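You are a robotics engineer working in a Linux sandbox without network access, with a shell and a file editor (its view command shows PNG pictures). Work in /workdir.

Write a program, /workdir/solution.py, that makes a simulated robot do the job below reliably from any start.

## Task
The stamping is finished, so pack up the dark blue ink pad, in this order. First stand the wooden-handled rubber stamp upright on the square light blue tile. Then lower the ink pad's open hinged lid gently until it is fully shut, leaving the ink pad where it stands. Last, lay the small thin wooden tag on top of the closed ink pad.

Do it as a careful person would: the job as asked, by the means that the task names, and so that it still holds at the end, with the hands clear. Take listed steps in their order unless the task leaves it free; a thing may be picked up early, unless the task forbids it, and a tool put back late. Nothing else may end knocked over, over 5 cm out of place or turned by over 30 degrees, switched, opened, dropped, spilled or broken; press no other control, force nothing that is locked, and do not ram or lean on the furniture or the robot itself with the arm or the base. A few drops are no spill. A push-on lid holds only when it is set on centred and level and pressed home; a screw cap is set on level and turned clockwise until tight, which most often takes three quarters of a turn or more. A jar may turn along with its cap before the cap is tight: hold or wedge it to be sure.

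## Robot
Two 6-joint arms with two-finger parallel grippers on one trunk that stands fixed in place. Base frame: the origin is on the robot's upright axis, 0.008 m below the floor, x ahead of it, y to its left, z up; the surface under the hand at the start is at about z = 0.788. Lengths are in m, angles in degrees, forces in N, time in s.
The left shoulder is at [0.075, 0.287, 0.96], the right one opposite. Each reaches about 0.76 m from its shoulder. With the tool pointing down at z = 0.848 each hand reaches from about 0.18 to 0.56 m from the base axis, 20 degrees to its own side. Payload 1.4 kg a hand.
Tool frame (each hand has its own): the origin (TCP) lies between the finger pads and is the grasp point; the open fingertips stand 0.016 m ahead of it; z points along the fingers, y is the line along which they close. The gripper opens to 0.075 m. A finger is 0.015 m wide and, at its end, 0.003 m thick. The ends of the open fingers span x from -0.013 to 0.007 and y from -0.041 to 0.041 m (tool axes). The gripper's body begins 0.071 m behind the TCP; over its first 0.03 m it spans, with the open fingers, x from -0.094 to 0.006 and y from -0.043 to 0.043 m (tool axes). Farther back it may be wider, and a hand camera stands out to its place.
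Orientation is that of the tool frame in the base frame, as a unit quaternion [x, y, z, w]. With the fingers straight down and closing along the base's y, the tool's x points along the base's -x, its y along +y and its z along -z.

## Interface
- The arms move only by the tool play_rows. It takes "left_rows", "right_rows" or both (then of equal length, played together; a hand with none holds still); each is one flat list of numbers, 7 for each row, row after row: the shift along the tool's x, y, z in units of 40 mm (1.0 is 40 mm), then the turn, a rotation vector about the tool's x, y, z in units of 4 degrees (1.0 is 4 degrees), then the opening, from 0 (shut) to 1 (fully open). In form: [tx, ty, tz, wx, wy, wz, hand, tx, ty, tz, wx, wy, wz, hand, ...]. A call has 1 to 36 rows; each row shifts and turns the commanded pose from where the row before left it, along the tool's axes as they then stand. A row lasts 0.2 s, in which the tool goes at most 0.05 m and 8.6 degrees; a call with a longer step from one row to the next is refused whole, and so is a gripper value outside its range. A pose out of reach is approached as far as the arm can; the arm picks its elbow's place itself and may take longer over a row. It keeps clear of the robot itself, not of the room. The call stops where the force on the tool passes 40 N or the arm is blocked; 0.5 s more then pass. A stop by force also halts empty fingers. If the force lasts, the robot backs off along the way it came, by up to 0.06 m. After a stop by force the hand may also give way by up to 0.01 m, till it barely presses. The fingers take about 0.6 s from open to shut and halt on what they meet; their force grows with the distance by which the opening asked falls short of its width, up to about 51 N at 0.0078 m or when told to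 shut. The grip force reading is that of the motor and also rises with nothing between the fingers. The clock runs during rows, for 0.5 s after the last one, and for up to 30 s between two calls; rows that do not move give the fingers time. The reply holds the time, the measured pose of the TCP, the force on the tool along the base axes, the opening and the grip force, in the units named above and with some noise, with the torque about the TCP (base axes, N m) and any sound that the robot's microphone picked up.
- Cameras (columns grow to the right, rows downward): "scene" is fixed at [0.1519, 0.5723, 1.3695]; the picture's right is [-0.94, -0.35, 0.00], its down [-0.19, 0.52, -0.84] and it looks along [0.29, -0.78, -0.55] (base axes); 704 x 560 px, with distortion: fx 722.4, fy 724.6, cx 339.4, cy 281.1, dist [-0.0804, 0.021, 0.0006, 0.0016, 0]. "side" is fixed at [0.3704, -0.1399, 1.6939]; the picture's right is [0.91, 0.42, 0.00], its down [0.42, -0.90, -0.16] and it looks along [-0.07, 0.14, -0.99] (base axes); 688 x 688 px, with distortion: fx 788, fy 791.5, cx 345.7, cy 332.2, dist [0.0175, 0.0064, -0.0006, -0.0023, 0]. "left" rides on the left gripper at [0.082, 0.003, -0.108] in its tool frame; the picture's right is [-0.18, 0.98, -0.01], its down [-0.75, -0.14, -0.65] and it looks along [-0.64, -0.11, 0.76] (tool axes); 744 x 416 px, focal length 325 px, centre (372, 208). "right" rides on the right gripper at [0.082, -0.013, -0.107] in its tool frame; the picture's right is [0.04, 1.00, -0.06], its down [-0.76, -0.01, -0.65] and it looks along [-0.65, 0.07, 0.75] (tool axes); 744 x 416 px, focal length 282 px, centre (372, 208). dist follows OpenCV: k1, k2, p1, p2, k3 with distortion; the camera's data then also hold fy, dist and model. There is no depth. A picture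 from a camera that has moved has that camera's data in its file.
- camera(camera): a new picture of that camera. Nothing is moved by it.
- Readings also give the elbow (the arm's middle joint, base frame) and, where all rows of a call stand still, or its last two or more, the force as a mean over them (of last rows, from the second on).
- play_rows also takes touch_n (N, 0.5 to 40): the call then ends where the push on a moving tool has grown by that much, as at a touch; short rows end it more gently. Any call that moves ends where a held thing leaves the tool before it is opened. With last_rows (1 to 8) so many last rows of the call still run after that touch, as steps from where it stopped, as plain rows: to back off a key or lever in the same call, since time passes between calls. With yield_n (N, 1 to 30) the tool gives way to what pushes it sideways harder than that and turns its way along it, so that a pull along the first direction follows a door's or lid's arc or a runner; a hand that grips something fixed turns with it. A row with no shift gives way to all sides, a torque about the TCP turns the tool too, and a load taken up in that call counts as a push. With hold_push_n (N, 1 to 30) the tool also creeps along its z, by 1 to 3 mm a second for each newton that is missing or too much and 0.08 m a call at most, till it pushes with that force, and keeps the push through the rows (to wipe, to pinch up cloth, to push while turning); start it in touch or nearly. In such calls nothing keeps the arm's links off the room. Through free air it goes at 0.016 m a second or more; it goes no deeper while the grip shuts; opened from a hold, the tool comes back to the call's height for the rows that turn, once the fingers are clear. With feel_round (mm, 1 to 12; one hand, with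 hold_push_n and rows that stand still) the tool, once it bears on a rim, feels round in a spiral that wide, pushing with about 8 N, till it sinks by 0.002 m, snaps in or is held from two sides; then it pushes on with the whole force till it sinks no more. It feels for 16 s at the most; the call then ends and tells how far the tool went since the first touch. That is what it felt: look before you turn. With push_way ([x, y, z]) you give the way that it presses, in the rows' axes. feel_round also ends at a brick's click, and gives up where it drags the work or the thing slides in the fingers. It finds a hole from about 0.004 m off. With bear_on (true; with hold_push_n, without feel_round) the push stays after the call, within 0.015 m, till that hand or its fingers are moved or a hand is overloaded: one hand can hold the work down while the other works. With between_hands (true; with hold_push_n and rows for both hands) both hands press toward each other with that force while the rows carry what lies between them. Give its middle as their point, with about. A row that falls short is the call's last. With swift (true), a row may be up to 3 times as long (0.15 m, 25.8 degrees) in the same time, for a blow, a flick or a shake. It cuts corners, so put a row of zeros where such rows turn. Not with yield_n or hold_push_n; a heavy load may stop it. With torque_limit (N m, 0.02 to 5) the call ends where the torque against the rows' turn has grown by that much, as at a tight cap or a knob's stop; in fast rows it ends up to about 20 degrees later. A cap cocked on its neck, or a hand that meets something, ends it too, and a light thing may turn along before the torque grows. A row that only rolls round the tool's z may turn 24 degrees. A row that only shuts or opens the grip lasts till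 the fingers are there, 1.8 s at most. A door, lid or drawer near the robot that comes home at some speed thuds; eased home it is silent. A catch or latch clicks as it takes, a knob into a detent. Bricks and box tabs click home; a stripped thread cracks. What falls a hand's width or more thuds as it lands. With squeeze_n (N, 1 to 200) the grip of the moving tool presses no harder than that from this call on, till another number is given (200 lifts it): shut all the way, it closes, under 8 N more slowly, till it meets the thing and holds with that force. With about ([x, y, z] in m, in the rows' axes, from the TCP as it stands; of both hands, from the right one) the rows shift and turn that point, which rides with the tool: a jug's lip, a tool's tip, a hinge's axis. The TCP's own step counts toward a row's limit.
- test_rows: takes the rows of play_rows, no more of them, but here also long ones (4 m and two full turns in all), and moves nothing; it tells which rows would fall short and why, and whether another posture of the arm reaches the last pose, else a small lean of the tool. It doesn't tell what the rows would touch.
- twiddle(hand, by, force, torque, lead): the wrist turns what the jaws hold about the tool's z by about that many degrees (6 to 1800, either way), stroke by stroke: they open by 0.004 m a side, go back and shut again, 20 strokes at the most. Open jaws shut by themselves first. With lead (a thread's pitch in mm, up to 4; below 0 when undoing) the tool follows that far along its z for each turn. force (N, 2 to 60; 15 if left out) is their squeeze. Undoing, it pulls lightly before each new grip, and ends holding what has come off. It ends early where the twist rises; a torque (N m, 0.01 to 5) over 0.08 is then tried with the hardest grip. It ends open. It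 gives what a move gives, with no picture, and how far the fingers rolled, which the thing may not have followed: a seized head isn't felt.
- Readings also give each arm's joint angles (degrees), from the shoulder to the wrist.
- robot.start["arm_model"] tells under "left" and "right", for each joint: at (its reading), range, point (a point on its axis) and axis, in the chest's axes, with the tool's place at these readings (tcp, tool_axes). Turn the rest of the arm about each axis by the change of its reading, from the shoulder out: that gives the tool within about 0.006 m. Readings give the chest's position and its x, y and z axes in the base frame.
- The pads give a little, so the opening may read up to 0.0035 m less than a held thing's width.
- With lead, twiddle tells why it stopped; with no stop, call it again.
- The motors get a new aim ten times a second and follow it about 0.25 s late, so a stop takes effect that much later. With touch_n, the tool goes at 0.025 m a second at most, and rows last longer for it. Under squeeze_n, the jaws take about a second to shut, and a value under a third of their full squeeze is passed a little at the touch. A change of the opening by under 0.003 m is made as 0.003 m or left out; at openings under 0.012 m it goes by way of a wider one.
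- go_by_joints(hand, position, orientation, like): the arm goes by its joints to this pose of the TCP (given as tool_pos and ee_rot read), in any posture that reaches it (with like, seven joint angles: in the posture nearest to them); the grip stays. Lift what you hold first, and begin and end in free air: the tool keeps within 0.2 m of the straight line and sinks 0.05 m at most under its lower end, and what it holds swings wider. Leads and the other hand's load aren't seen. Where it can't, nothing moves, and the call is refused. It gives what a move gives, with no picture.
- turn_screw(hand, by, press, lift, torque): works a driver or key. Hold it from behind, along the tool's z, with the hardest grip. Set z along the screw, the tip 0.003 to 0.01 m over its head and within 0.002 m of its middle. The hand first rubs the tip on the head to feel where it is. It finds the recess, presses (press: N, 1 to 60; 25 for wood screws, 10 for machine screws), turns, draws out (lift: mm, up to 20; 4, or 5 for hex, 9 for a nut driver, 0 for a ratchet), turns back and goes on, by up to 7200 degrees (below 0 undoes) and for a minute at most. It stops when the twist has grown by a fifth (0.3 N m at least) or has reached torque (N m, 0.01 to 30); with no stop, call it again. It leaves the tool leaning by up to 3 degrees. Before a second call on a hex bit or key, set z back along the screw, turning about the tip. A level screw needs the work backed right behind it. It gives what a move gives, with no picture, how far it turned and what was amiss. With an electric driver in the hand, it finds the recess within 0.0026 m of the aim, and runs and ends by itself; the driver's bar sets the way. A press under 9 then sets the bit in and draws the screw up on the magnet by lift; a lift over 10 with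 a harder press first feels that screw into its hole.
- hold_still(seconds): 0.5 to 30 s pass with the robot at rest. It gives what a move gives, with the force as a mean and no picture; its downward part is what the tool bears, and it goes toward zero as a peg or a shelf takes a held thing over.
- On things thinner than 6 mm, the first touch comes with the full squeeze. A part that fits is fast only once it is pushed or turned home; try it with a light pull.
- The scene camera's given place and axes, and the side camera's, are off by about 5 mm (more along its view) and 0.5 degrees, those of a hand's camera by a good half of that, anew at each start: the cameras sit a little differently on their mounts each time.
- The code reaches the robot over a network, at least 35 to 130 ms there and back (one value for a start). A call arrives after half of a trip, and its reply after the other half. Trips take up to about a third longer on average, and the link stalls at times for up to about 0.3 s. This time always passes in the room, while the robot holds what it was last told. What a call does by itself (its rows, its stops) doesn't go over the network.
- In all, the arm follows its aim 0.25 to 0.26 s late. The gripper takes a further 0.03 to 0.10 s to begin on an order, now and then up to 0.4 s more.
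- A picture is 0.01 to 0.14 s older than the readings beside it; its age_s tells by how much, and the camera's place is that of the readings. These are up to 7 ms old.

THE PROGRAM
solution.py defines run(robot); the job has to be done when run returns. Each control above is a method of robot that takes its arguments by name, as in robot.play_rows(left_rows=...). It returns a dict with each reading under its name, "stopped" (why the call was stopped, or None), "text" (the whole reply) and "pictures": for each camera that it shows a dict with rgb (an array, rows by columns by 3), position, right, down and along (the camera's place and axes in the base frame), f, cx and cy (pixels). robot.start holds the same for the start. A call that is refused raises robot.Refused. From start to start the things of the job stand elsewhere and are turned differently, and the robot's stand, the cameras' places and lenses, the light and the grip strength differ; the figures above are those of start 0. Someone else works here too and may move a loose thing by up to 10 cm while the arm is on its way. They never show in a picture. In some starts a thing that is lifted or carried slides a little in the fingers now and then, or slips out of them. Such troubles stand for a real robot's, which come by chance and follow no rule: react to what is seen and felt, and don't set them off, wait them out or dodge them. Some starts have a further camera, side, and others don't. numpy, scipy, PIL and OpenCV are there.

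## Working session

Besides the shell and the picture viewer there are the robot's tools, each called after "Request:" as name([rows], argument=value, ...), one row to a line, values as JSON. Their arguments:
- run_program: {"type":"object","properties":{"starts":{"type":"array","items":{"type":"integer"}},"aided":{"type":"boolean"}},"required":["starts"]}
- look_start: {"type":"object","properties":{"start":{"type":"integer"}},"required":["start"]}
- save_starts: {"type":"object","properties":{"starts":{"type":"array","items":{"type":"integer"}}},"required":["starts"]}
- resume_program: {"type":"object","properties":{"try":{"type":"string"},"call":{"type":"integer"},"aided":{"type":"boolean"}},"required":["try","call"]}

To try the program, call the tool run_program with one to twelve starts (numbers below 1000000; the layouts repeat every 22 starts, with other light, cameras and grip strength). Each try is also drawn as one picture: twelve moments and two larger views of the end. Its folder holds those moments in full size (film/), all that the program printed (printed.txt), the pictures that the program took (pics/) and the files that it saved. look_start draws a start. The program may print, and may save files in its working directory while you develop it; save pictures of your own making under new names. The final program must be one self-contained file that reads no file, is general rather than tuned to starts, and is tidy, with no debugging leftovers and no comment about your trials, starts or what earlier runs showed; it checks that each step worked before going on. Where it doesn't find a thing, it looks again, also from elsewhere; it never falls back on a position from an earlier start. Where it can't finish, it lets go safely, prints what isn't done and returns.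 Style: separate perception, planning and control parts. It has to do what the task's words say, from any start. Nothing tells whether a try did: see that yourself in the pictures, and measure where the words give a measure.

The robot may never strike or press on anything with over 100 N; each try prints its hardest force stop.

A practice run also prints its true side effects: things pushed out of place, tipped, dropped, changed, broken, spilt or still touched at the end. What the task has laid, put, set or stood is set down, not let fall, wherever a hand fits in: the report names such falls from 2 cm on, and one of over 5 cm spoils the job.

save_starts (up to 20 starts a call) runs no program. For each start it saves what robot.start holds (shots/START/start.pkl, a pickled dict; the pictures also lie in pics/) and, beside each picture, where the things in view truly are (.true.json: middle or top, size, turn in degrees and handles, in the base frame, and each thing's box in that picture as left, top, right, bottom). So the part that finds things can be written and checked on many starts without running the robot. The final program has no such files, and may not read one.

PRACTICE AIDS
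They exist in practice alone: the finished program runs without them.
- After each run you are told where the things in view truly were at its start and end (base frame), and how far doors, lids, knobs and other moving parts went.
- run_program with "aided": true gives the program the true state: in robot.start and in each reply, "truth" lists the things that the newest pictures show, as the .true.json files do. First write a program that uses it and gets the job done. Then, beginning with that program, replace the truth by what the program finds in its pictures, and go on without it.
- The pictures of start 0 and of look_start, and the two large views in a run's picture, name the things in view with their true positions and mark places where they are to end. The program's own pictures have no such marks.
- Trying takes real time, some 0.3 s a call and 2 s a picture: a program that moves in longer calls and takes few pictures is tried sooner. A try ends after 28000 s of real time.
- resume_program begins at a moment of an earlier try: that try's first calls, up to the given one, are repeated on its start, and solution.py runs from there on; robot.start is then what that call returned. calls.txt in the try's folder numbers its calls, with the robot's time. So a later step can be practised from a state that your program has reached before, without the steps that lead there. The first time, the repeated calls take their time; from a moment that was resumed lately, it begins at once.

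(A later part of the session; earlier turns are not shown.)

```bash
cd /workdir && cat src/p2_shapes.py src/p4_scene.py
```

```text
# =============================================================================
# Perception: shapes of the things and fitting them to outlines
# =============================================================================

BLUE, WOOD = 1, -1


class Solid:
    """A convex piece of a thing, in the frame of its link."""

    def __init__(self, points, link=0):
        hull = ConvexHull(points)
        self.points = np.asarray(points, float)[hull.vertices]
        self.faces = np.unique(hull.equations.round(6), axis=0)
        self.triangles = np.asarray(points, float)[hull.simplices]
        self.link = link

    def surface(self, spacing):
        """Its corners and points spread over its faces."""
        shares = np.array([(a, b, 16 - a - b) for a in range(17) for b in range(17 - a)]) / 16
        points = np.vstack([self.points, *(shares @ self.triangles)])
        first = np.unique(np.round(points / spacing).astype(int), axis=0, return_index=True)[1]
        return points[np.union1d(first, np.arange(len(self.points)))]

    def entry(self, origin, directions, margin):
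        """How far along each ray it enters the solid; inf where it misses."""
        slope = directions @ self.faces[:, :3].T
        gap = margin - (self.faces[:, :3] @ origin + self.faces[:, 3])
        t = gap / np.where(np.abs(slope) < 1e-9, 1e-9, slope)
        enter = np.where(slope < 0, t, -np.inf).max(1)
        leave = np.where(slope >= 0, t, np.inf).min(1)
        return np.where((enter < leave) & (leave > 0), enter, np.inf)


def ring(length, width, z, radius=0.0, x=0.0):
    """Corners of a level rectangle, rounded by radius."""
    arcs = np.radians(np.linspace(0, 90, 4 if radius else 1))
    return [(x + sx * (length / 2 - radius + radius * np.cos(a)), sy * (width / 2 - radius + radius * np.sin(a)), z)
            for sx in (-1, 1) for sy in (-1, 1) for a in arcs]


def slab(length, width, low, high):
    return Solid(ring(length, width, low) + ring(length, width, high))


def turned(profile):
    arcs = np.radians(np.arange(0, 360, 22.5))
    return Solid([(r * np.cos(a), r * np.sin(a), z) for r, z in profile for a in arcs])


class Thing:
    """A thing's state: foot x, y, z, yaw, two leans, size factor and lid angle (radians).

    RESTING, PROPPED (on some edge) and HELD are how freely each of these may vary.
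    BLOBS are the heights and the radius at which its colour shows.
    HOVER is how high it is carried over what lies beneath; SEAT is where another thing is set on it.
    """

    X, Y, Z, YAW, ROLL, PITCH, SIZE, LID = range(8)
    RESTING = (0.03, 0.03, 0, 0.5, 0, 0, 0.02, 0)
    PROPPED = (0.03, 0.03, 0.004, 0.5, 0.15, 0.15, 0.003, 0)
    HELD = (0.005, 0.005, 0.005, 0.12, 0.15, 0.25, 0, 0)
    LEAST_SUPPORT = 0.7

    def __init__(self, foot, yaw=0.0, size=1.0, lid=0.0, lean=(0.0, 0.0)):
        self.state = np.r_[foot, np.radians([yaw, *lean]), size, np.radians(lid)]
        self.support = self.colour = 0.0

    @property
    def foot(self):
        return self.state[:3].copy()

    @property
    def yaw(self):
        return float(np.degrees(self.state[self.YAW]))

    @property
    def size(self):
        return float(self.state[self.SIZE])

    @property
    def pose(self):
        return self.links(self.state)[0]

    def copy(self):
        twin = type(self)(self.foot)
        twin.state, twin.support = self.state.copy(), self.support
        return twin

    def variants(self):
        """The states in which it may be found again in its place."""
        return [self]

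    def put(self, pose):
        self.state[:3] = pose.p
        self.state[3:6] = Rotation.from_matrix(pose.R).as_euler("ZXY")
        return self

    def links(self, state):
        return [Pose(state[:3], turn((0, 0, state[3])) @ turn((state[4], 0, 0)) @ turn((0, state[5], 0)))]

    def placed(self, points, link, state=None):
        state = self.state if state is None else state
        frames = self.links(state)
        if np.isscalar(link):
            return frames[link] @ (points * state[self.SIZE])
        return np.choose(link[:, None], [f @ (points * state[self.SIZE]) for f in frames])

    @property
    def middle(self):
        corners = np.vstack(self.corners())
        return (corners.min(0) + corners.max(0)) / 2

    @property
    def lean(self):
        return float(np.degrees(np.arccos(np.clip(self.pose.R[2, 2], -1, 1))))

    def covers(self, point, length, width):
        """Whether the point lies over a rectangle of this size round the thing's foot."""
        return bool((np.abs(self.pose.inv() @ point)[:2] < np.array([length, width]) * self.size / 2).all())

    @staticmethod
    def likeness(blue, green, light):
        """0 to 1: how much a colour is like the thing's; wood unless a kind says otherwise."""
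        return ramp(1.5 * green - blue, 0.12, 0.32) * ramp(green, -0.14, -0.06) * ramp(green, 0.36, 0.26)

    def surface(self):
        return np.vstack([self.placed(s.surface(0.007), s.link) for s in self.solids])

    def corners(self):
        return [self.placed(s.points, s.link) for s in self.solids]

    def entry(self, origin, directions, margin=0.0, skip=None):
        frames = self.links(self.state)
        nearest = np.full(len(directions), np.inf)
        for solid in self.solids:
            if solid is not skip:
                f = frames[solid.link]
                nearest = np.minimum(nearest, solid.entry((f.inv() @ origin) / self.size, directions @ f.R / self.size, margin))
        return nearest


class Tag(Thing):
    name, hue = "tag", WOOD
    LENGTH, WIDTH, THICK = 0.080, 0.050, 0.003
    HOVER = 0.013
    solids = [slab(LENGTH, WIDTH, 0.001, THICK)]
    BLOBS = (((THICK,), 0.016),)

    @classmethod
    def postures(cls):
        return [cls((0, 0, 0), yaw) for yaw in range(0, 180, 15)]


class Tile(Thing):
    name, hue = "tile", BLUE
    SIDE, THICK = 0.072, 0.0058
    SEAT = (0, 0, THICK)
    RESTING = (0.03, 0.03, 0, 0.5, 0, 0, 0.05, 0)
    LEAST_SUPPORT = 0.45
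    solids = [slab(SIDE, SIDE, 0.0005, THICK)]
    BLOBS = (((THICK,), 0.02),)

    @classmethod
    def postures(cls):
        return [cls((0, 0, 0), yaw) for yaw in range(0, 90, 15)]

    @staticmethod
    def likeness(blue, green, light):
        return ramp(blue, 0.06, 0.26) * ramp(green, -0.11, -0.06) * ramp(light, -0.8, -0.5)


class Stamp(Thing):
    """Its block is long along y."""

    name, hue = "stamp", WOOD
    LENGTH, WIDTH, BLOCK, KNOB, KNOB_RADIUS, HEIGHT = 0.058, 0.0255, 0.0175, 0.0555, 0.0134, 0.069
    HOVER = 0.02
    solids = [slab(WIDTH, LENGTH, 0.004, BLOCK),
              turned([(0.0068, BLOCK), (0.0068, 0.038)]),
              turned([(0.0068, 0.038), (0.0128, 0.051), (0.0134, 0.056), (0.0115, 0.062), (0.009, 0.0665), (0.003, HEIGHT)])]
    BLOBS = (((0.012, 0.024, 0.04, 0.052, 0.06), 0.008), ((0.012, 0.022), 0.012))

    @classmethod
    def postures(cls):
        """Upright, or lying on its block's long side."""
        return ([cls((0, 0, 0), yaw) for yaw in range(0, 180, 20)]
                + [cls((0, 0, cls.WIDTH / 2), yaw, lean=(0, 90)) for yaw in range(0, 360, 20)])


class Pad(Thing):
    """Its x points to the hinge; the lid's frame lies on the hinge, level when shut."""

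    name, hue = "ink pad", BLUE
    DEPTH, WIDTH, FELT, TOP = 0.070, 0.109, 0.0137, 0.0157
    SEAT = (-0.008, 0, TOP)
    HINGE = np.array([0.0366, 0.0, 0.008])
    LID_LENGTH, LID_DEPTH = 0.0716, 0.0077
    RESTING = (0.03, 0.03, 0, 0.5, 0, 0, 0.02, 1.0)
    solids = [slab(DEPTH, WIDTH, 0.0, 0.0078), slab(0.063, 0.101, 0.007, FELT),
              Solid(ring(DEPTH, WIDTH, 0.0003, 0.0096, -HINGE[0]) + ring(DEPTH, WIDTH, 0.0057, 0.0096, -HINGE[0])
                    + ring(DEPTH - 0.004, WIDTH - 0.004, LID_DEPTH, 0.0076, -HINGE[0]), link=1)]
    BLOBS = (((0.008,), 0.03), ((0.008,), 0.055))

    @classmethod
    def postures(cls):
        return [cls((0, 0, 0), yaw, lid=lid) for lid in (2, 90, 180) for yaw in range(-75, 76, 15)]

    @staticmethod
    def likeness(blue, green, light):
        return ramp(blue, 0.15, 0.35) * ramp(green, -0.02, -0.08)

    @property
    def lid(self):
        return float(np.degrees(self.state[self.LID]))

    @lid.setter
    def lid(self, degrees):
        self.state[self.LID] = np.radians(degrees)

    def variants(self):
        return [self] + [Pad(self.foot, self.yaw, self.size, lid) for lid in (2, 75, 95, 180) if abs(lid - self.lid) > 12]

    def links(self, state):
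        base = super().links(state)[0]
        return [base, base @ Pose(self.HINGE * state[self.SIZE], turn((0, state[self.LID], 0)))]

    def lid_frame(self, degrees):
        return self.pose @ Pose(self.HINGE * self.size, about("y", degrees))


def outline(thing, view, others=(), spacing=3.0):
    """Points of the thing's visible outline: in link frames, their links, pixels and outward normals."""
    found = []
    for solid, corners in zip(thing.solids, thing.corners()):
        if ((corners - view.pose.p) @ view.pose.R[:, 2]).min() < 0.01:
            continue
        flat = view.project(corners)
        first = cv2.convexHull(flat.astype(np.float32), returnPoints=False).ravel()
        second = np.roll(first, -1)
        sides = flat[second] - flat[first]
        ends = np.r_[0, np.cumsum(np.linalg.norm(sides, axis=1))]
        along = np.arange(spacing / 2, ends[-1], max(spacing, ends[-1] / 160))
        side = np.searchsorted(ends, along) - 1
        share = ((along - ends[side]) / np.diff(ends)[side])[:, None]
        local = solid.points[first[side]] * (1 - share) + solid.points[second[side]] * share
        world = thing.placed(local, solid.link)
        pixels = view.project(world)
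        normals = unit(sides[side] @ np.array([[0, -1], [1, 0]]))
        normals *= np.sign(((pixels - flat.mean(0)) * normals).sum(1))[:, None]
        rays = world - view.pose.p
        keep = view.shows(pixels, 4) & np.isinf(thing.entry(view.pose.p, rays, 0.0005, solid))
        for other in others:
            entry = other.entry(view.pose.p, rays, 0.001)
            keep &= np.isinf(entry) if other.hue == thing.hue else entry > 0.985
        found.append((local[keep], np.full(keep.sum(), solid.link), pixels[keep], normals[keep]))
    if not found:
        return np.zeros((0, 3)), np.zeros(0, int), np.zeros((0, 2)), np.zeros((0, 2))
    return [np.concatenate(part) for part in zip(*found)]


def blueness(rgb):
    return np.log((rgb[..., 2] + 12) / (rgb[..., 0] + 12))


def find_edges(view, pixels, normals, reach, feature, least, off_robot=True):
    """Offsets along the normals at which the feature falls off, and which of them are clear."""
    step, side = 0.5, 7
    offsets = np.arange(-np.ceil(reach) - side * step, np.ceil(reach) + side * step + 0.01, step)
    probes = pixels[:, None] + normals[:, None] * offsets[None, :, None]
    across = normals[:, None, ::-1] * [1, -1]
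    rgb = sum(view.colours(probes + across * k) for k in (-1, 0, 1)) / 3
    total = np.cumsum(feature(rgb), 1)
    drop = (2 * total[:, side:-side] - total[:, :-2 * side] - total[:, 2 * side:]) / side
    if off_robot:
        drop *= view.shows(probes[:, side:-side], 3)
    best = np.argmax(drop * (1 - 0.3 * (offsets[side:-side] / np.ceil(reach)) ** 2), 1)
    rows = np.arange(len(pixels))
    clear = drop[rows, best] > least
    best += side
    contrast = unit(rgb[rows, best - 5] - rgb[rows, best + 5])
    slope = -gaussian_filter1d((rgb * contrast[:, None]).sum(-1), 1.0, axis=1, order=1)
    near = np.abs(np.arange(len(offsets))[None] - best[:, None]) <= 3
    best = np.argmax(np.where(near, slope, -np.inf), 1)
    fine = np.clip(peak_offset(slope[rows, best - 1], slope[rows, best], slope[rows, best + 1]), -1, 1)
    return offsets[best] + fine * step, clear


def fit_outline(thing, views, others=(), freedom=None, pivot=None):
    """A copy of the thing moved onto its edges in the views; support is the share of outline that fits.

    A held thing turns about the pivot, where the fingers have it.
    """
    thing = thing.copy()
    thing.support = 0.0
    doubt = np.array(thing.RESTING if freedom is None else freedom, float)
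    loose = np.flatnonzero(doubt)
    guess = thing.state.copy()

    def state_of(x):
        state = guess.copy()
        state[loose] += x * doubt[loose]
        if pivot is not None:
            state[:3] += pivot - guess[:3] - thing.links(state)[0].R @ (thing.links(guess)[0].inv() @ pivot)
        return state

    for reach in (0.012, 0.008, 0.005, 0.003, 0.002):
        edges, expected = [], 0
        for view in views:
            local, link, pixels, normals = outline(thing, view, others)
            if len(pixels) < 6:
                continue
            scale = view.focal[0] / np.linalg.norm(thing.foot - view.pose.p)
            offset, clear = find_edges(view, pixels, normals, np.clip(reach * scale, 2.5, 40), lambda rgb: thing.hue * blueness(rgb), 0.05)
            targets = pixels + normals * offset[:, None]
            edges.append((view, local[clear], link[clear], targets[clear], normals[clear] / max(1.0, 0.0008 * scale)))
            expected += len(pixels)
        if sum(len(e[1]) for e in edges) < 12:
            thing.support = 0.0
            return thing

        def misfit(x):
            state = state_of(x)
            return np.concatenate([((v.project(thing.placed(local, link, state)) - target) * normals).sum(1)
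                                   for v, local, link, target, normals in edges])

        x = robust_fit(misfit, (thing.state - guess)[loose] / doubt[loose], max(0.7, reach * 250), 0.3, 4)
        thing.state = state_of(x)
        thing.support = float((np.abs(misfit(x)) < 1.5).sum() / expected)
        thing.res = misfit(x)  #DBG
    return thing
# =============================================================================
# Perception: what is known of the scene
# =============================================================================


class Setback(Exception):
    """A step did not work; the job looks again and decides how to go on."""


class Scene:
    """The table, the cameras tied to it, and the things on it."""

    KINDS = (Pad, Tile, Stamp, Tag)

    def __init__(self, robot, arms):
        self.robot, self.arms = robot, {arm.side: arm for arm in arms}
        pictures = robot.start["pictures"]
        self.z = 0.788
        self.fixed = {name: View(name, pictures[name]).given for name in ("scene", "side") if name in pictures}
        self.mounts = {arm.side: arm.read.inv() @ View(arm.side, pictures[arm.side]).given for arm in arms}
        self.references, self.tried = [], []
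        self.things = {}
        self.table = self.clutter = None

    def __getitem__(self, kind):
        if kind not in self.things:
            raise Setback(f"the {kind.name} is not to be seen")
        return self.things[kind]

    def others(self, *kinds):
        return [thing for kind, thing in self.things.items() if kind not in kinds]

    def shoot(self, name):
        view = View(name, self.robot.camera(camera=name)["pictures"][name])
        if name in HANDS:
            arm = self.arms[name]
            view.pivot, view.angles = arm.read.p, arm.angles
            view.given, view.pose = arm.read @ self.mounts[name], arm.pose @ self.mounts[name]
        else:
            view.pose = self.fixed[name]
        for arm in self.arms.values():
            hide_arm(view, arm)
        view.balance(self.z)
        return view

    def calibrate(self, views):
        """Tie all cameras to the table; the first view is the scene camera's, and the hands are open in all."""
        reference, others = views[0], views[1:]
        for side in HANDS:
            own = [v for v in others if v.name == side]
            mount = fit_mount(own, self.mounts[side], self.arms[side].gap)
            for view in own:
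                view.pose = view.given = view.given @ self.mounts[side].inv() @ mount
            self.mounts[side] = mount
        for view in others:
            view.matches = register([reference], view, self.z, (0.015, 0.08))
        tied = [v for v in others if v.matches]
        if not set(HANDS) <= {v.name for v in tied}:
            raise Setback("the cameras do not agree on the table top")
        self.z = level_world(reference, tied, self.z)
        self.references = sorted([reference] + tied, key=lambda v: v.name in HANDS)
        self.table = Table(np.vstack([v.matches[0] for v in tied]))
        for view in self.references:
            if view.name in HANDS:
                self.learn_from(view)
            else:
                self.fixed[view.name] = view.pose
        dbg('calibrated', self.z, [v.name for v in tied])  #DBG

    def learn_from(self, view):
        self.arms[view.name].error.learn(view.angles, view.pose @ self.mounts[view.name].inv())

    def look(self, arms, fixed=True):
        """New views; that of a hand also tells where the hand truly is."""
        views = [self.shoot(name) for name in self.fixed if fixed]
        for arm in arms:
            view = self.shoot(arm.side)
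            before = arm.pose  #DBG
            view.matches = (register(self.references, view, self.z, (0.004, 0.015))
                            or register(self.references, view, self.z, (0.015, 0.05)))
            if view.matches:
                self.learn_from(view)
                views.append(view)
            dbg('look', arm.side, getattr(view, 'dbg', [0])[-1], view.matches is not None, arm.pose.minus(before) * np.repeat((1000, 57.3), 3))  #DBG
        return views

    def ground(self, kind, point):
        """The height of what would bear a thing of this kind at the point."""
        pad, tile = self.things.get(Pad), self.things.get(Tile)
        if kind in (Stamp, Tag) and pad and pad.covers(point, Pad.DEPTH, Pad.WIDTH):
            return self.z + (Pad.TOP if pad.lid < 20 else Pad.FELT) * pad.size
        if kind in (Stamp, Tag) and tile and tile.covers(point, Tile.SIDE, Tile.SIDE):
            return self.z + Tile.THICK * tile.size
        return self.z

    def refit(self, kind, views, held_at=None, guesses=None):
        """Whether the views show the thing about where it is thought to be; if so its place is brought up to date."""
        freedom = np.array(kind.RESTING if held_at is None else kind.HELD, float)
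        freedom[Thing.SIZE] = 0.003
        fits = [confirmed(guess, views, self.others(kind), freedom, held_at) for guess in guesses or [self[kind]]]
        if len(fits) > 1: dbg('variants', [f and '%.0f:%.2f+%.2f' % (f.state[7] * 57.3, f.support, f.colour) for f in fits])  #DBG
        found = max(filter(None, fits), key=lambda fit: fit.support + fit.colour, default=None)
        dbg('refit', kind.name, found and (found.pose.minus(self.things[kind].pose) * np.repeat((1000, 57.3), 3), 's%.2f c%.2f lid %.1f' % (found.support, found.colour, np.degrees(found.state[7]))))  #DBG
        self.things[kind] = found or self.things[kind]
        return found is not None

    def refit_held(self, kind, views, tool, hold):
        """The tool's pose in the frame of the thing that it holds, which may have slid in the fingers."""
        thing = self[kind].put(tool @ hold.inv())
        slid = [thing.copy().put(thing.pose.shifted(by)) for by in (-UP * 0.008, tool.R[:, 2] * 0.012)]
        self.refit(kind, views, tool.p, [thing] + slid)
        return self[kind].pose.inv() @ tool

    def find(self, kind, views):
        """Whether the views show the thing anywhere."""
        if kind in self.things and self.refit(kind, views, guesses=self[kind].variants()):
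            return True
        bearers = self.others(Stamp, Tag) if kind in (Stamp, Tag) else []
        hints = [bearer.pose @ (x, 0, 0) for bearer in bearers for x in (0.018, -0.018)]
        found = search(kind, views, self.others(kind), lambda point: self.ground(kind, point), hints)
        dbg('search', kind.name, found and (found.foot * 1e3, np.degrees(found.state[[3, 4, 5, 7]]), 's%.2f c%.2f size %.3f' % (found.support, found.colour, found.size)))  #DBG
        if found:
            self.things[kind] = found
        return found is not None

    def map_clutter(self, views):
        self.clutter = find_clutter(views, self.others(), self.table, self.z)
```

```bash
cd /workdir && cat src/p5_plan.py src/p6_lid.py
```

```text
# =============================================================================
# Planning: weighing ways to hold the hand
# =============================================================================

HAND_SKIN = np.vstack([Solid(piece).surface(0.011) for piece in hand_pieces(0.002)])
HAND_BODY = np.vstack(hand_pieces(0.0)[6:])
BEAM_EDGE = np.array([0.148, 0.0, 0.91])
FARTHEST_ACROSS = 0.32
FINGER_SIDE = np.sign(HAND_SKIN[:, 1:2]) * (HAND_SKIN[:, 2:] > -0.059) * (0, 1, 0)


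def skin(gap):
    return HAND_SKIN + FINGER_SIDE * gap / 2


def fingertips(gap):
    return np.array([(x, side * (gap / 2 + y), TIP) for x in TIP_X for side in (-1, 1) for y in (0, 0.003)])


def strain(arm, poses):
    """The cost of working near the arm's limits, the beam that bears the arms or the other arm; inf beyond them."""
    bodies = np.vstack([pose @ HAND_BODY for pose in poses])
    across = (-arm.sign * bodies[:, 1]).max()
    room = min(*map(arm.room, poses), (bodies - BEAM_EDGE)[:, ::2].max(1).min(), FARTHEST_ACROSS - across)
    return 2.0 * ramp(room, 0.03, 0.0) ** 3 + 0.5 * ramp(across, 0.12, 0.3) if room > 0 else np.inf


class Space:
    """What a hand has to keep clear of, leaving out the kinds of thing it is to touch.

    Ways of holding the hand that have been tried count against it too, so that a step is not repeated as it failed.
    """

    def __init__(self, scene, *but, also=()):
        self.z, self.tried = scene.z, scene.tried
        known = np.vstack([np.zeros((1, 3)), *also] + [thing.surface() for thing in scene.others(*but)])
        rough = np.vstack([np.zeros((1, 3)), scene.clutter])
        self.trees = [(cKDTree(known), 5.0), (cKDTree(rough), 1.5)]
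        self.points = np.vstack([known, rough])
        self.plan_view = cKDTree(self.points[:, :2])

    def crowding(self, poses, gap):
        worst = 0.0
        for pose in poses:
            hand = pose @ skin(gap)
            height = hand[HAND_SKIN[:, 2] < -0.02, 2].min() - self.z
            if height < 0.002 or hand[:, 2].min() < self.z - 0.004:
                return np.inf
            cost = 3.0 * ramp(height, 0.016, 0.002) ** 2
            for tree, weight in self.trees:
                clear = tree.query(hand, distance_upper_bound=0.025)[0]
                cost += weight * (ramp(clear.min(), 0.025, 0.004) ** 2 + (clear < 0.008).sum() / 25)
            worst = max(worst, cost)
        return worst + 0.6 * sum(np.linalg.norm(pose.p - poses[0].p) < 0.07 and np.abs(pose.R - poses[0].R).max() < 0.05 for pose in self.tried)

    def top_near(self, point, radius):
        return self.points[self.plan_view.query_ball_point(point[:2], radius), 2].max(initial=self.z)


def cheapest(options, further):
    """Of (cost, option) pairs, the lowest cost with the option's further cost added, and that option."""
    best = (np.inf, None)
    for cost, option in sorted(options, key=lambda pair: pair[0]):
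        if cost >= best[0]:
            break
        best = min(best, (cost + further(option), option), key=lambda pair: pair[0])
    return best


def backed(pose, back, up):
    return pose.shifted(UP * up - pose.R[:, 2] * back)


def overhead(pose, z):
    """The pose raised until the whole hand is above all that stands on the table."""
    return pose.shifted(UP * max(0.0, z + 0.13 - (pose @ HAND_SKIN)[:, 2].min()))


def tips_at(point, R):
    """The tool pose that sets the lowest part of the fingertips on the point."""
    tips = fingertips(0.0) @ R.T
    return Pose(point - tips[tips[:, 2] < tips[:, 2].min() + 0.0003].mean(0), R)


LOOKOUTS = ((0.26, 0.10, 0.24, 0), (0.35, 0.15, 0.22, 12), (0.46, 0.11, 0.22, 0), (0.31, 0.33, 0.22, 25))
PARKED = (0.26, 0.43, 0.24, 20)


def lookout(arm, z, station):
    """The pose for a station (ahead, aside, height, turn inward), looking down as steeply as the wrist can."""
    x, y, height, inward = station
    poses = [Pose((x, arm.sign * y, z + height), aimed(-arm.sign * inward, tilt)) for tilt in range(0, 45, 3)]
    return max(poses, key=lambda pose: min(arm.room(pose), 0.006))


# =============================================================================
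# Planning: moving the stamp and the tag
# =============================================================================


@dataclass
class Grip:
    """The tool's pose in the thing's frame, the opening, how far back and up it waits, and the way to draw the thing free."""

    hold: Pose
    gap: float
    standoff: tuple
    away: np.ndarray


def stamp_grips(scene, arm):
    """Grips on the knob with their costs; beside a raised lid the fingers close along it."""
    stamp, pad = scene[Stamp], scene.things.get(Pad)
    knob = stamp.pose @ (UP * Stamp.KNOB * stamp.size)

    def grip(point, R, gap=0.055, away=np.zeros(3)):
        return Grip(stamp.pose.inv() @ Pose(point, R), gap, (0.05, 0.005), away)

    if stamp.lean > 45:
        axis = heading(stamp.pose.R[:, 2])
        return [(abs(abs(tilt) - 35) / 100, grip(tips_at(np.r_[knob[:2], scene.z + 0.002], R).p + R[:, 2] * (0.008, 0.008, 0), R))
                for yaw in (0, 180) for tilt in range(-55, 56, 10) for R in [aimed(axis + yaw, tilt)]]
    if pad and 20 < pad.lid < 130 and pad.covers(knob, Pad.DEPTH + 0.02, Pad.WIDTH):
        back = -pad.pose.R[:, 0]
        return [((yaw / 10) ** 2 + (tilt - 54) / 50, grip(knob + back * 0.003, aimed(pad.yaw + yaw, tilt), 0.05 - abs(yaw) / 2000, back * 0.045))
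                for yaw in range(-15, 16, 5) for tilt in (54, 58, 62, 66, 70)]
    return [(abs(yaw) / 200 + abs(tilt - 35) / 100, grip(knob, aimed(arm.bearing(knob) + yaw, tilt)))
            for yaw in range(-40, 41, 20) for tilt in (15, 25, 35, 45, 54, 60, 65, 70)]


def tag_grips(scene, arm):
    """Grips across the tag's width with the fingertips down on what bears it."""
    gap = Tag.WIDTH * scene[Tag].size + 0.018
    return [(abs(tilt - 10) / 100 + 0.3 * (tilt < 0) + (off / 0.025) ** 2,
             Grip(tips_at(about("z", yaw) @ (-off, 0, 0), aimed(yaw, tilt)), gap, (0.015, 0.04), np.zeros(3)))
            for yaw in (0, 180) for tilt in (-40, -20, 0, 10, 20, 30, 38, 45, 51) for off in (0, 0.01, 0.02)]


def carry_way(space, thing, start, goal, bow):
    """Poses of a held thing from start to just above its goal, bowed sideways and as low as what lies beneath allows."""
    corners = thing.pose.inv() @ np.vstack(thing.corners())
    middle = (corners.min(0) + corners.max(0)) / 2
    side = cross(UP, unit(goal.p - start.p))
    way = between(start, goal, 0.012, 5.0)
    way = [pose.shifted(side * bow * np.sin(np.pi * (k + 1) / len(way))) for k, pose in enumerate(way)]
    radii = [np.linalg.norm((pose @ corners - pose @ middle)[:, :2], axis=1).max() + 0.012 for pose in way]
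    floors = maximum_filter1d([space.top_near(pose @ middle, radius) for pose, radius in zip(way, radii)], 3)
    return [pose.shifted(UP * (floor + thing.HOVER - (pose @ corners)[:, 2].min())) for pose, floor in zip(way, floors)], floors.max()


def seat_on(bearer):
    """The frame on the tile's or the shut pad's top at which a thing is set down."""
    return bearer.pose @ Pose(np.multiply(bearer.SEAT, bearer.size))


def goals_on(bearer):
    """Poses for a thing on the bearer with their costs; on the pad, lengthwise is best."""
    lengthwise = 0.5 * isinstance(bearer, Pad)
    return [(lengthwise * abs(wrap(yaw - 90, 180)) / 90, seat_on(bearer) @ Pose(R=about("z", yaw))) for yaw in range(0, 360, 15)]


def goals_between(scene, arms, kind, bearer):
    """Free spots on the table near both arms, with the thing turned to suit the arm that is nearer to the bearer."""
    space = Space(scene, kind)
    taker = min(arms, key=lambda arm: np.linalg.norm(bearer.foot - arm.chain.points[0]))
    spots = [spot for spot in level_grid((0.3, -0.2), (0.65, 0.21), scene.z, 0.025).reshape(-1, 3)
             if scene.table.depth(spot) > 0.06 and space.top_near(spot, 0.065) <= scene.z
             and np.linalg.norm(spot - scene[kind].foot) > 0.03]
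    spots.sort(key=lambda spot: max(np.linalg.norm(spot - arm.chain.points[0]) for arm in arms))
    return [(0.02 * rank, Pose(spot, about("z", taker.bearing(spot) + yaw))) for rank, spot in enumerate(spots[:8]) for yaw in (0, 180)]


@dataclass
class Transfer:
    arm: object
    grip: Grip
    goal: Pose
    bow: float
    bearer: type


def plan_transfer(scene, kind, grips, goals, bearer):
    """The best of these (cost, arm, grip) and (cost, goal) choices; None if the arms can do none."""
    thing, around, at_goal = scene[kind], Space(scene, kind), Space(scene, kind, bearer)
    options = []
    for (grip_cost, arm, grip), (goal_cost, goal) in product(grips, goals):
        tool = goal @ grip.hold
        cost = grip_cost + goal_cost + strain(arm, [tool]) + 0.1 * np.linalg.norm(goal.minus(thing.pose)[3:])
        if np.isfinite(cost):
            cost += at_goal.crowding([tool, backed(tool, *grip.standoff)], grip.gap)
            options += [(cost + abs(bow), Transfer(arm, grip, goal, bow, bearer)) for bow in (0, 0.04, -0.04, 0.09, -0.09)]

    def carrying(plan):
        way, floor = carry_way(around, thing, thing.pose.shifted(plan.grip.away), plan.goal, plan.bow)
        tools = [pose @ plan.grip.hold for pose in way[::-2]]
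        cost = 0.3 * strain(plan.arm, tools) + 30 * max(0.0, floor - scene.z - 0.025)
        return cost + 0.5 * at_goal.crowding(tools, plan.grip.gap - 0.018) if np.isfinite(cost) else cost

    cost, plan = cheapest(options, carrying)
    dbg('transfer', kind.name, '%.2f' % cost, plan and (plan.arm.side, plan.grip.hold.p * 1e3, 'tilt %.0f hd %.0f->%.0f' % (np.degrees(np.arccos(-plan.grip.hold.R[2, 2])), heading((thing.pose @ plan.grip.hold).R[:, 1]) - 90, heading((plan.goal @ plan.grip.hold).R[:, 1]) - 90), plan.goal.p * 1e3, plan.bow, 'room %.0f %.0f' % (plan.arm.room(thing.pose @ plan.grip.hold) * 1e3, plan.arm.room(plan.goal @ plan.grip.hold) * 1e3)))  #DBG
    return plan


def feasible_grips(scene, arms, kind):
    """(cost, arm, grip) for each way in which an arm can take the thing where it lies."""
    thing, found = scene[kind], []
    spaces = [Space(scene, kind), Space(scene, kind, Pad)]
    for arm in arms:
        for cost, grip in (stamp_grips if kind is Stamp else tag_grips)(scene, arm):
            tool = thing.pose @ grip.hold
            poses = [tool, backed(tool, *grip.standoff)]
            cost += strain(arm, poses)
            if np.isfinite(cost):
                found.append((cost + spaces[bool(grip.away.any())].crowding(poses, grip.gap), arm, grip))
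    return [choice for choice in found if np.isfinite(choice[0])]
# =============================================================================
# Planning: working the lid
# =============================================================================

UPRIGHT, ON_CATCH = 84.0, 3.0
PAIRED_PUSH, SINGLE_PUSH, STEADYING_PUSH = 1.6, 4.0, 15.0


@dataclass
class Press:
    """Shut fingertips bear down on a spot, given in the pad's frame."""

    arm: object
    R: np.ndarray
    spot: tuple
    gap = 0.0

    def pose(self, pad):
        return tips_at(pad.pose @ np.multiply(self.spot, pad.size), self.R)

    def waiting(self, pad):
        return backed(self.pose(pad), 0.02, 0.02)


def best_press(space, pad, arms, spots):
    """The best press on one of these spots, which are mirrored for the right arm, and its cost."""
    options = []
    for arm, yaw, tilt, roll, (x, y, z) in product(arms, (0, 25, -25), range(5, 62, 8), (0, 45, -45, 85, -85), spots):
        press = Press(arm, aimed(arm.bearing(pad.foot) + yaw, tilt, roll), (x, arm.sign * y, z))
        cost = tilt / 50 + (abs(yaw) + abs(roll)) / 150 + 10 * np.hypot(x - spots[0][0], y)
        options.append((cost + strain(arm, [press.pose(pad), press.waiting(pad)]), press))
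    cost, press = cheapest(options, lambda p: space.crowding([p.pose(pad), p.waiting(pad)], 0.0))
    dbg('press %.2f' % cost, press and (press.arm.side, press.R[:, 2] * 100, press.R[:, 1] * 100, press.spot))  #DBG
    return cost, press


def plan_press(scene, arms):
    """A press on the lid's top, near its lip."""
    pad = scene[Pad]
    height = Pad.TOP + 0.061 * np.radians(np.clip(pad.lid, 0, 5))
    _, press = best_press(Space(scene, Pad, Tag), pad, arms, [(-0.024, y, height) for y in (0, 0.02)])
    if press is None:
        raise Setback("no hand reaches the lid's top")
    return press


@dataclass
class Clasp:
    """A fingertip's corner bears on the lid's side wall, so far from the hinge, and lifts it by friction."""

    arm: object
    radius: float
    R: np.ndarray
    gap: float

    def inward(self, pad):
        return -self.arm.sign * pad.pose.R[:, 1]

    def pose(self, pad, lid, clear=0.0):
        wall = pad.lid_frame(lid) @ (-self.radius, self.arm.sign * Pad.WIDTH / 2 * pad.size, 0.005)
        tips, inward = fingertips(self.gap) @ self.R.T, self.inward(pad)
        tips = tips[tips[:, 2] < tips[:, 2].min() + 0.015]
        touching = tips[np.argmax(tips @ inward)]
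        off_table = max(0.0, touching[2] - tips[:, 2].min() - 0.003)
        return Pose(wall - touching - inward * clear + UP * off_table, self.R)

    def waiting(self, pad):
        return self.pose(pad, pad.lid, 0.012).shifted(UP * 0.02)

    def sweep(self, pad):
        return [self.pose(pad, lid, 0.005) for lid in (pad.lid, 130, UPRIGHT)]


def best_clasp(space, pad, arm, radius):
    """The best clasp at this radius and its cost; parted fingers let the hand lie flatter and reach farther."""
    bearing, options = arm.bearing(pad.pose @ (0.06, arm.sign * Pad.WIDTH / 2, 0)), []
    stances = [*product((35, 43, 50, 55, 59), (35, 50, 65), [0.0]), *product((55, 62, 68, 73), (90, 100), [0.07])]
    for yaw, (tilt, roll, gap) in product((-10, 0, 10, 20, 30), stances):
        clasp = Clasp(arm, radius, aimed(bearing - arm.sign * yaw, tilt, -arm.sign * roll), gap)
        x, y, z = clasp.inward(pad) @ clasp.R
        pointed = min(x, 1.0 if gap else abs(y), z - 0.17 * abs(y) - 0.1)
        overhang = 0.0 if gap else (HAND_SKIN @ (x, y, z)).max()
        if pointed > 0.2 and overhang < 0.04:
            cost = 0.07 / radius + 10 * max(0.0, 0.4 - pointed) + 40 * max(0.0, overhang - 0.025)
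            options.append((cost + 4 * strain(arm, [clasp.pose(pad, pad.lid, -0.008)]), clasp))
    return cheapest(options, lambda c: space.crowding(c.sweep(pad), c.gap))


def plan_raising(scene, arms, steadied):
    """Clasps that raise a flat lid, and the press that steadies the base if there is only one.

    Two clasps that face each other are preferred, as they keep the fingers off the ink.
    """
    pad, space = scene[Pad], Space(scene, Pad)
    choices = [[best_clasp(space, pad, arm, radius) for radius in (0.052, 0.042, 0.032, 0.022)] for arm in arms]
    plans = [(first_cost + second_cost, [a, b], None) for (first_cost, a), (second_cost, b) in zip(*choices) if not steadied]
    standing = pad.lid_frame(UPRIGHT) @ (Pad.solids[-1].surface(0.007) * pad.size)
    for own, other in zip(choices, arms[::-1]):
        cost, clasp = min(own, key=lambda choice: choice[0])
        if clasp:
            left_free = Space(scene, Pad, also=[standing] + [pose @ skin(clasp.gap) for pose in clasp.sweep(pad)])
            further, press = best_press(left_free, pad, [other], [(x, y, Pad.FELT) for x in (0.005, -0.015) for y in (0, 0.025)])
            plans.append((cost + further + 2.0, [clasp], press))
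    cost, clasps, press = min(plans, key=lambda plan: plan[0], default=(np.inf, None, None))
    dbg('clasps', [['%.1f' % c[0] for c in h] for h in choices], ['%.1f' % p[0] for p in plans], np.isfinite(cost) and [(c.arm.side, c.radius, c.gap, c.R[:, 2] * 100, c.R[:, 0] * 100, round(c.arm.room(c.pose(pad, pad.lid, -0.008)) * 1e3)) for c in clasps])  #DBG
    if not np.isfinite(cost):
        raise Setback("the hands cannot reach the lid's sides")
    return clasps, press


@dataclass
class Fork:
    """Open fingers lie loosely on both sides of the lid's lip: one tips it over, the other bears it down."""

    arm: object
    first_lid: float
    first_tilt: float
    last_tilt: float
    roll: float
    swing: float
    aside: float

    def place(self, pad, lid):
        """The tool's pose and opening when the lid has come down to this angle."""
        tilt = np.interp(lid, (25, 75), (self.last_tilt, self.first_tilt))
        overlap = np.interp(lid, (ON_CATCH, 12, 25), (0.001, 0.007, 0.011))
        below = np.interp(lid, (45, 62, 90), (0.0, 0.006, 0.009))
        above = np.interp(lid, (30, 62), (0.012, 0.002)) + 0.006 * ramp(lid, self.first_lid - 8, self.first_lid)
        R = aimed(pad.yaw, tilt, self.roll)
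        up, along = R[:, 1] * np.sign(R[2, 1]), R[:, 2]
        sin, cos = np.sin(np.radians(lid + tilt - 90)), np.cos(np.radians(lid + tilt - 90))
        off_hinge = (0.05 - below * sin) * cos + 0.005 * sin
        depth = min(Pad.LID_DEPTH * sin + overlap / cos, off_hinge) if sin > 0 else overlap
        high = above + (Pad.LID_DEPTH * cos if sin > 0 else (Pad.LID_DEPTH - depth * sin) / cos)
        low = min(0.0, (0.005 - depth * sin) / cos) - below
        lip = pad.lid_frame(lid) @ (-Pad.LID_LENGTH * pad.size, self.aside, 0)
        R = turn(up * np.radians(self.swing)) @ R
        tip = max((R @ (x, 0, TIP) for x in TIP_X), key=lambda corner: corner @ along)
        return Pose(lip + up * (high + low) / 2 + along * (depth + 0.001) - tip, R), high - low

    def waiting(self, pad):
        return backed(self.place(pad, pad.lid)[0], 0.045, 0.0)


def plan_fork(scene, arms):
    pad, space, options = scene[Pad], Space(scene, Pad), []
    for arm, first, last, roll, swing, aside in product(arms, range(20, 71, 8), (62, 66), (90, -90), (-15, 0, 10, 20, 30), (0, 0.028, -0.028)):
        cost = first / 50 + (last - 62) / 20 + 0.1 * (roll < 0) + abs(swing - 10) / 50 + 8 * abs(aside)
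        options.append((cost, Fork(arm, pad.lid, first, last, arm.sign * roll, -arm.sign * swing, aside)))

    def further(fork):
        poses = [fork.waiting(pad)] + [fork.place(pad, lid)[0] for lid in np.linspace(pad.lid, ON_CATCH, 5)]
        cost = strain(fork.arm, poses)
        return cost + space.crowding(poses + [backed(poses[-1], 0.015, 0.0)], 0.022) if np.isfinite(cost) else cost

    cost, fork = cheapest(options, further)
    dbg('fork %.2f' % cost, fork and (fork.arm.side, *list(vars(fork).values())[1:]))  #DBG
    if fork is None:
        raise Setback("no hand reaches the lid's lip")
    return fork
```

```bash
cd /workdir && cat src/p7_arm.py
```

```text
# =============================================================================
# Control: the arms
# =============================================================================


class Arm:
    """Moves one tool along true poses, making up for reading errors and the joints' friction."""

    STIFFNESS = np.array([80, 80, 80, 10, 10, 10])

    def __init__(self, robot, side):
        self.robot, self.side, self.reply = robot, side, robot.start
        self.sign = 1 if side == "left" else -1
        chest = Pose(robot.start["chest position"], np.transpose(robot.start["chest axes"]))
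        self.chain = Chain(robot.start["arm_model"][side], chest)
        self.error = ReadingError(self.chain)
        self.command = self.read
        self.pressing, self.clicked = None, False
        self.push = np.zeros(3)
        self.opening = 1.0
        self.squeeze = 200.0
        self.lag = np.radians([(-0.27, -1.1, -0.45, -0.3, -0.3, -0.35), (0.27, 0.8, 0.45, 0.3, 0.3, 0.35)])

    def value(self, name):
        return np.array(self.reply[f"{self.side}_{name}"], float)

    @property
    def angles(self):
        return np.radians(self.value("joint angles"))[Chain.USED]

    @property
    def read(self):
        return Pose(self.value("tool_pos"), Rotation.from_quat(self.value("ee_rot")).as_matrix())

    @property
    def pose(self):
        return self.error.true(self.angles)

    @property
    def gap(self):
        return float(self.value("finger_gap"))

    def bearing(self, point):
        """The heading from this arm's shoulder to the point."""
        return heading(point - self.chain.points[0])

    def room(self, pose):
        return self.error.angles(pose)[1]

    def wind_up(self, angles, push):
        """By how much the joints' commands have to lead so that the fingertips push with this force (N)."""
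        return self.chain.torques(angles, self.chain.forward(angles) @ (0, 0, TIP), push) / self.STIFFNESS

    def led(self, poses, contact):
        """Commands for true poses, each joint led by the lag it has shown that way; also the last angles and runs."""
        path = [self.angles if self.pressing is None else self.pressing]
        for pose in poses:
            wanted, room = self.error.angles(pose)
            if room < -0.006:
                raise Setback(f"the {self.side} arm cannot reach there")
            path.append(self.chain.within(wanted))
        rest = self.lag.mean(0)
        lead = np.clip(self.chain.inverse(self.command)[0] - path[0] - self.wind_up(path[0], self.push), *self.lag)
        commands, run = [], np.zeros(6)
        for before, wanted in zip(path, path[1:]):
            change = wanted - before
            run = np.where(run * change < 0, 0, run) + change
            aim = rest + (self.lag[1] - rest) * np.clip(run / np.radians(0.15), -1, 1)
            lead = lead + 0.7 * (aim - lead)
            commands.append(wanted + lead + self.wind_up(wanted, self.push))
        if not contact:
            commands.append(path[-1] + rest)
        return [self.chain.forward(self.chain.within(q)) for q in commands], path[-1], run

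    def follow(self, poses, gaps=None, **options):
        follow({self: poses}, gaps, **options)

    def line(self, *goals, **options):
        line({self: goals}, **options)

    def settle(self, goal, tolerance=0.0015):
        settle({self: goal}, tolerance)

    def travel(self, goal, **options):
        travel({self: goal}, **options)

    def touch(self, pose):
        """Come down lightly on what the fingertips meet in this pose."""
        self.line(pose.shifted(UP * 0.006), pose.shifted(-UP * 0.002), step=0.003, contact=True)

    def lift_off(self, pose):
        if self.push.any():
            bear({self: np.zeros(3)})
        self.line(pose.shifted(UP * 0.006), backed(pose, 0.03, 0.02), step=0.005)

    def relax(self):
        """Make the place where the tool has stopped the commanded one."""
        self.command, self.pressing, self.push = self.read, None, np.zeros(3)
        self.reply = self.robot.go_by_joints(hand=self.side, position=self.value("tool_pos").tolist(),
                                             orientation=self.value("ee_rot").tolist(), like=self.value("joint angles").tolist())

    def grip(self, gap, squeeze=None, rows=1):
        """Set the fingers, spreading the change over so many rows."""
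        self.squeeze = squeeze or self.squeeze
        gaps = np.linspace(self.gap, gap, rows + 1)[1:]
        play({self: [self.command] * (rows + 1)}, np.r_[gaps, gap])


def play(commands, gaps=None, **options):
    """Send each arm's commanded poses as rows, in step with each other."""
    arms, steps = list(commands), []
    last = [arm.command for arm in arms]
    for index, goals in enumerate(zip(*commands.values())):
        count = max(len(between(a, b, 0.045, 8.0)) for a, b in zip(last, goals))
        opening = None if gaps is None else float(np.clip(gaps[min(index, len(gaps) - 1)] / FULL_GAP, 0, 1))
        steps += [([a.nudged(b.minus(a) * k / count) for a, b in zip(last, goals)], opening) for k in range(1, count + 1)]
        last = goals
    for first in range(0, len(steps), 36):
        rows, ways = {}, {}
        for index, arm in enumerate(arms):
            numbers, way = [], [arm.command]
            for poses, opening in steps[first:first + 36]:
                arm.opening = arm.opening if opening is None else opening
                step = way[-1].inv() @ poses[index]
                numbers += [*step.p / 0.04, *np.degrees(turn_of(step.R)) / 4, arm.opening]
                way.append(poses[index])
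            rows[f"{arm.side}_rows"], ways[arm] = [float(v) for v in numbers], way
        reply = arms[0].robot.play_rows(**rows, squeeze_n=min(arm.squeeze for arm in arms), **options)
        stopped, short = reply["stopped"], "short by" in reply["text"]
        for arm, way in ways.items():
            arm.reply, arm.command, arm.clicked = reply, way[-1], "click" in reply["text"]
            dbg_move(arm, len(way) - 1, options)  #DBG
        if stopped or short:
            for arm in arms:
                with suppress(arm.robot.Refused):
                    arm.relax()
            raise Setback(f"a move was cut short: {stopped or 'out of reach'}")


def follow(poses, gaps=None, contact=False, **options):
    """Take each arm through its true poses, one row each; in contact the joints stay loaded at the end."""
    plans = {arm: arm.led(way, contact) for arm, way in poses.items()}
    play({arm: plan[0] for arm, plan in plans.items()}, gaps, **options)
    for arm, (_, wanted, run) in plans.items():
        arm.pressing = wanted if contact else None
        if not contact:
            arm.lag += 0.35 * np.clip(wanted - arm.angles, -0.005, 0.005) * (np.outer((-1, 1), run) > np.radians(0.5))
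            arm.lag.sort(axis=0)
        dbg('   miss', arm.pose.minus(poses[arm][-1]) * np.repeat((1000, 57.3), 3), np.degrees(arm.angles - wanted), np.sign(run))  #DBG


def bear(pushes):
    """Raise or ease the force with which each arm's fingertips bear on what they touch."""
    commands = {}
    for arm, push in pushes.items():
        before, change = arm.chain.inverse(arm.command)[0], arm.wind_up(arm.pressing, push - arm.push)
        commands[arm] = [arm.chain.forward(arm.chain.within(before + change * share)) for share in (0.25, 0.5, 0.75, 1)]
        arm.push = push
    play(commands)


def line(goals, step=0.02, **options):
    """Take each arm straight through its goals, at most step (m) in a row, easing off at the last."""
    ways = {}
    for arm, stations in goals.items():
        ends = [arm.pose if arm.pressing is None else arm.error.true(arm.pressing), *stations]
        way = ends[:1] + [p for a, b in zip(ends, ends[1:]) for p in between(a, b, step, min(7.0, step * 500))]
        last = way[-1].minus(way[-2])
        ways[arm] = way[1:-1] + [way[-2].nudged(last * share) for share in (0.55, 0.87, 1.0)]
    rows = max(len(way) for way in ways.values())
    follow({arm: way + way[-1:] * (rows - len(way)) for arm, way in ways.items()}, **options)


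def settle(goals, tolerance=0.0015):
    """Creep up on the goals until the tools are there."""
    for _ in range(2):
        off = {arm: [goal] for arm, goal in goals.items() if np.linalg.norm(arm.pose.p - goal.p) > tolerance}
        if off:
            line(off, step=0.004)
    if max(np.linalg.norm(arm.pose.p - goal.p) for arm, goal in goals.items()) > 0.007:
        raise Setback("a hand did not get to its place")


def travel(goals, **options):
    """Swing each arm by its joints to its goal, through free air."""
    ends = {arm: (arm.angles, arm.chain.within(arm.error.angles(goal)[0])) for arm, goal in goals.items()}
    rows = 2 + int(1.4 * max(len(between(arm.pose, goal, 0.04, 8.0)) for arm, goal in goals.items()))
    shares = (1 - np.cos(np.linspace(0, np.pi, rows + 1)[1:])) / 2
    follow({arm: [arm.error.true(a + (b - a) * s) for s in shares] for arm, (a, b) in ends.items()}, **options)
```

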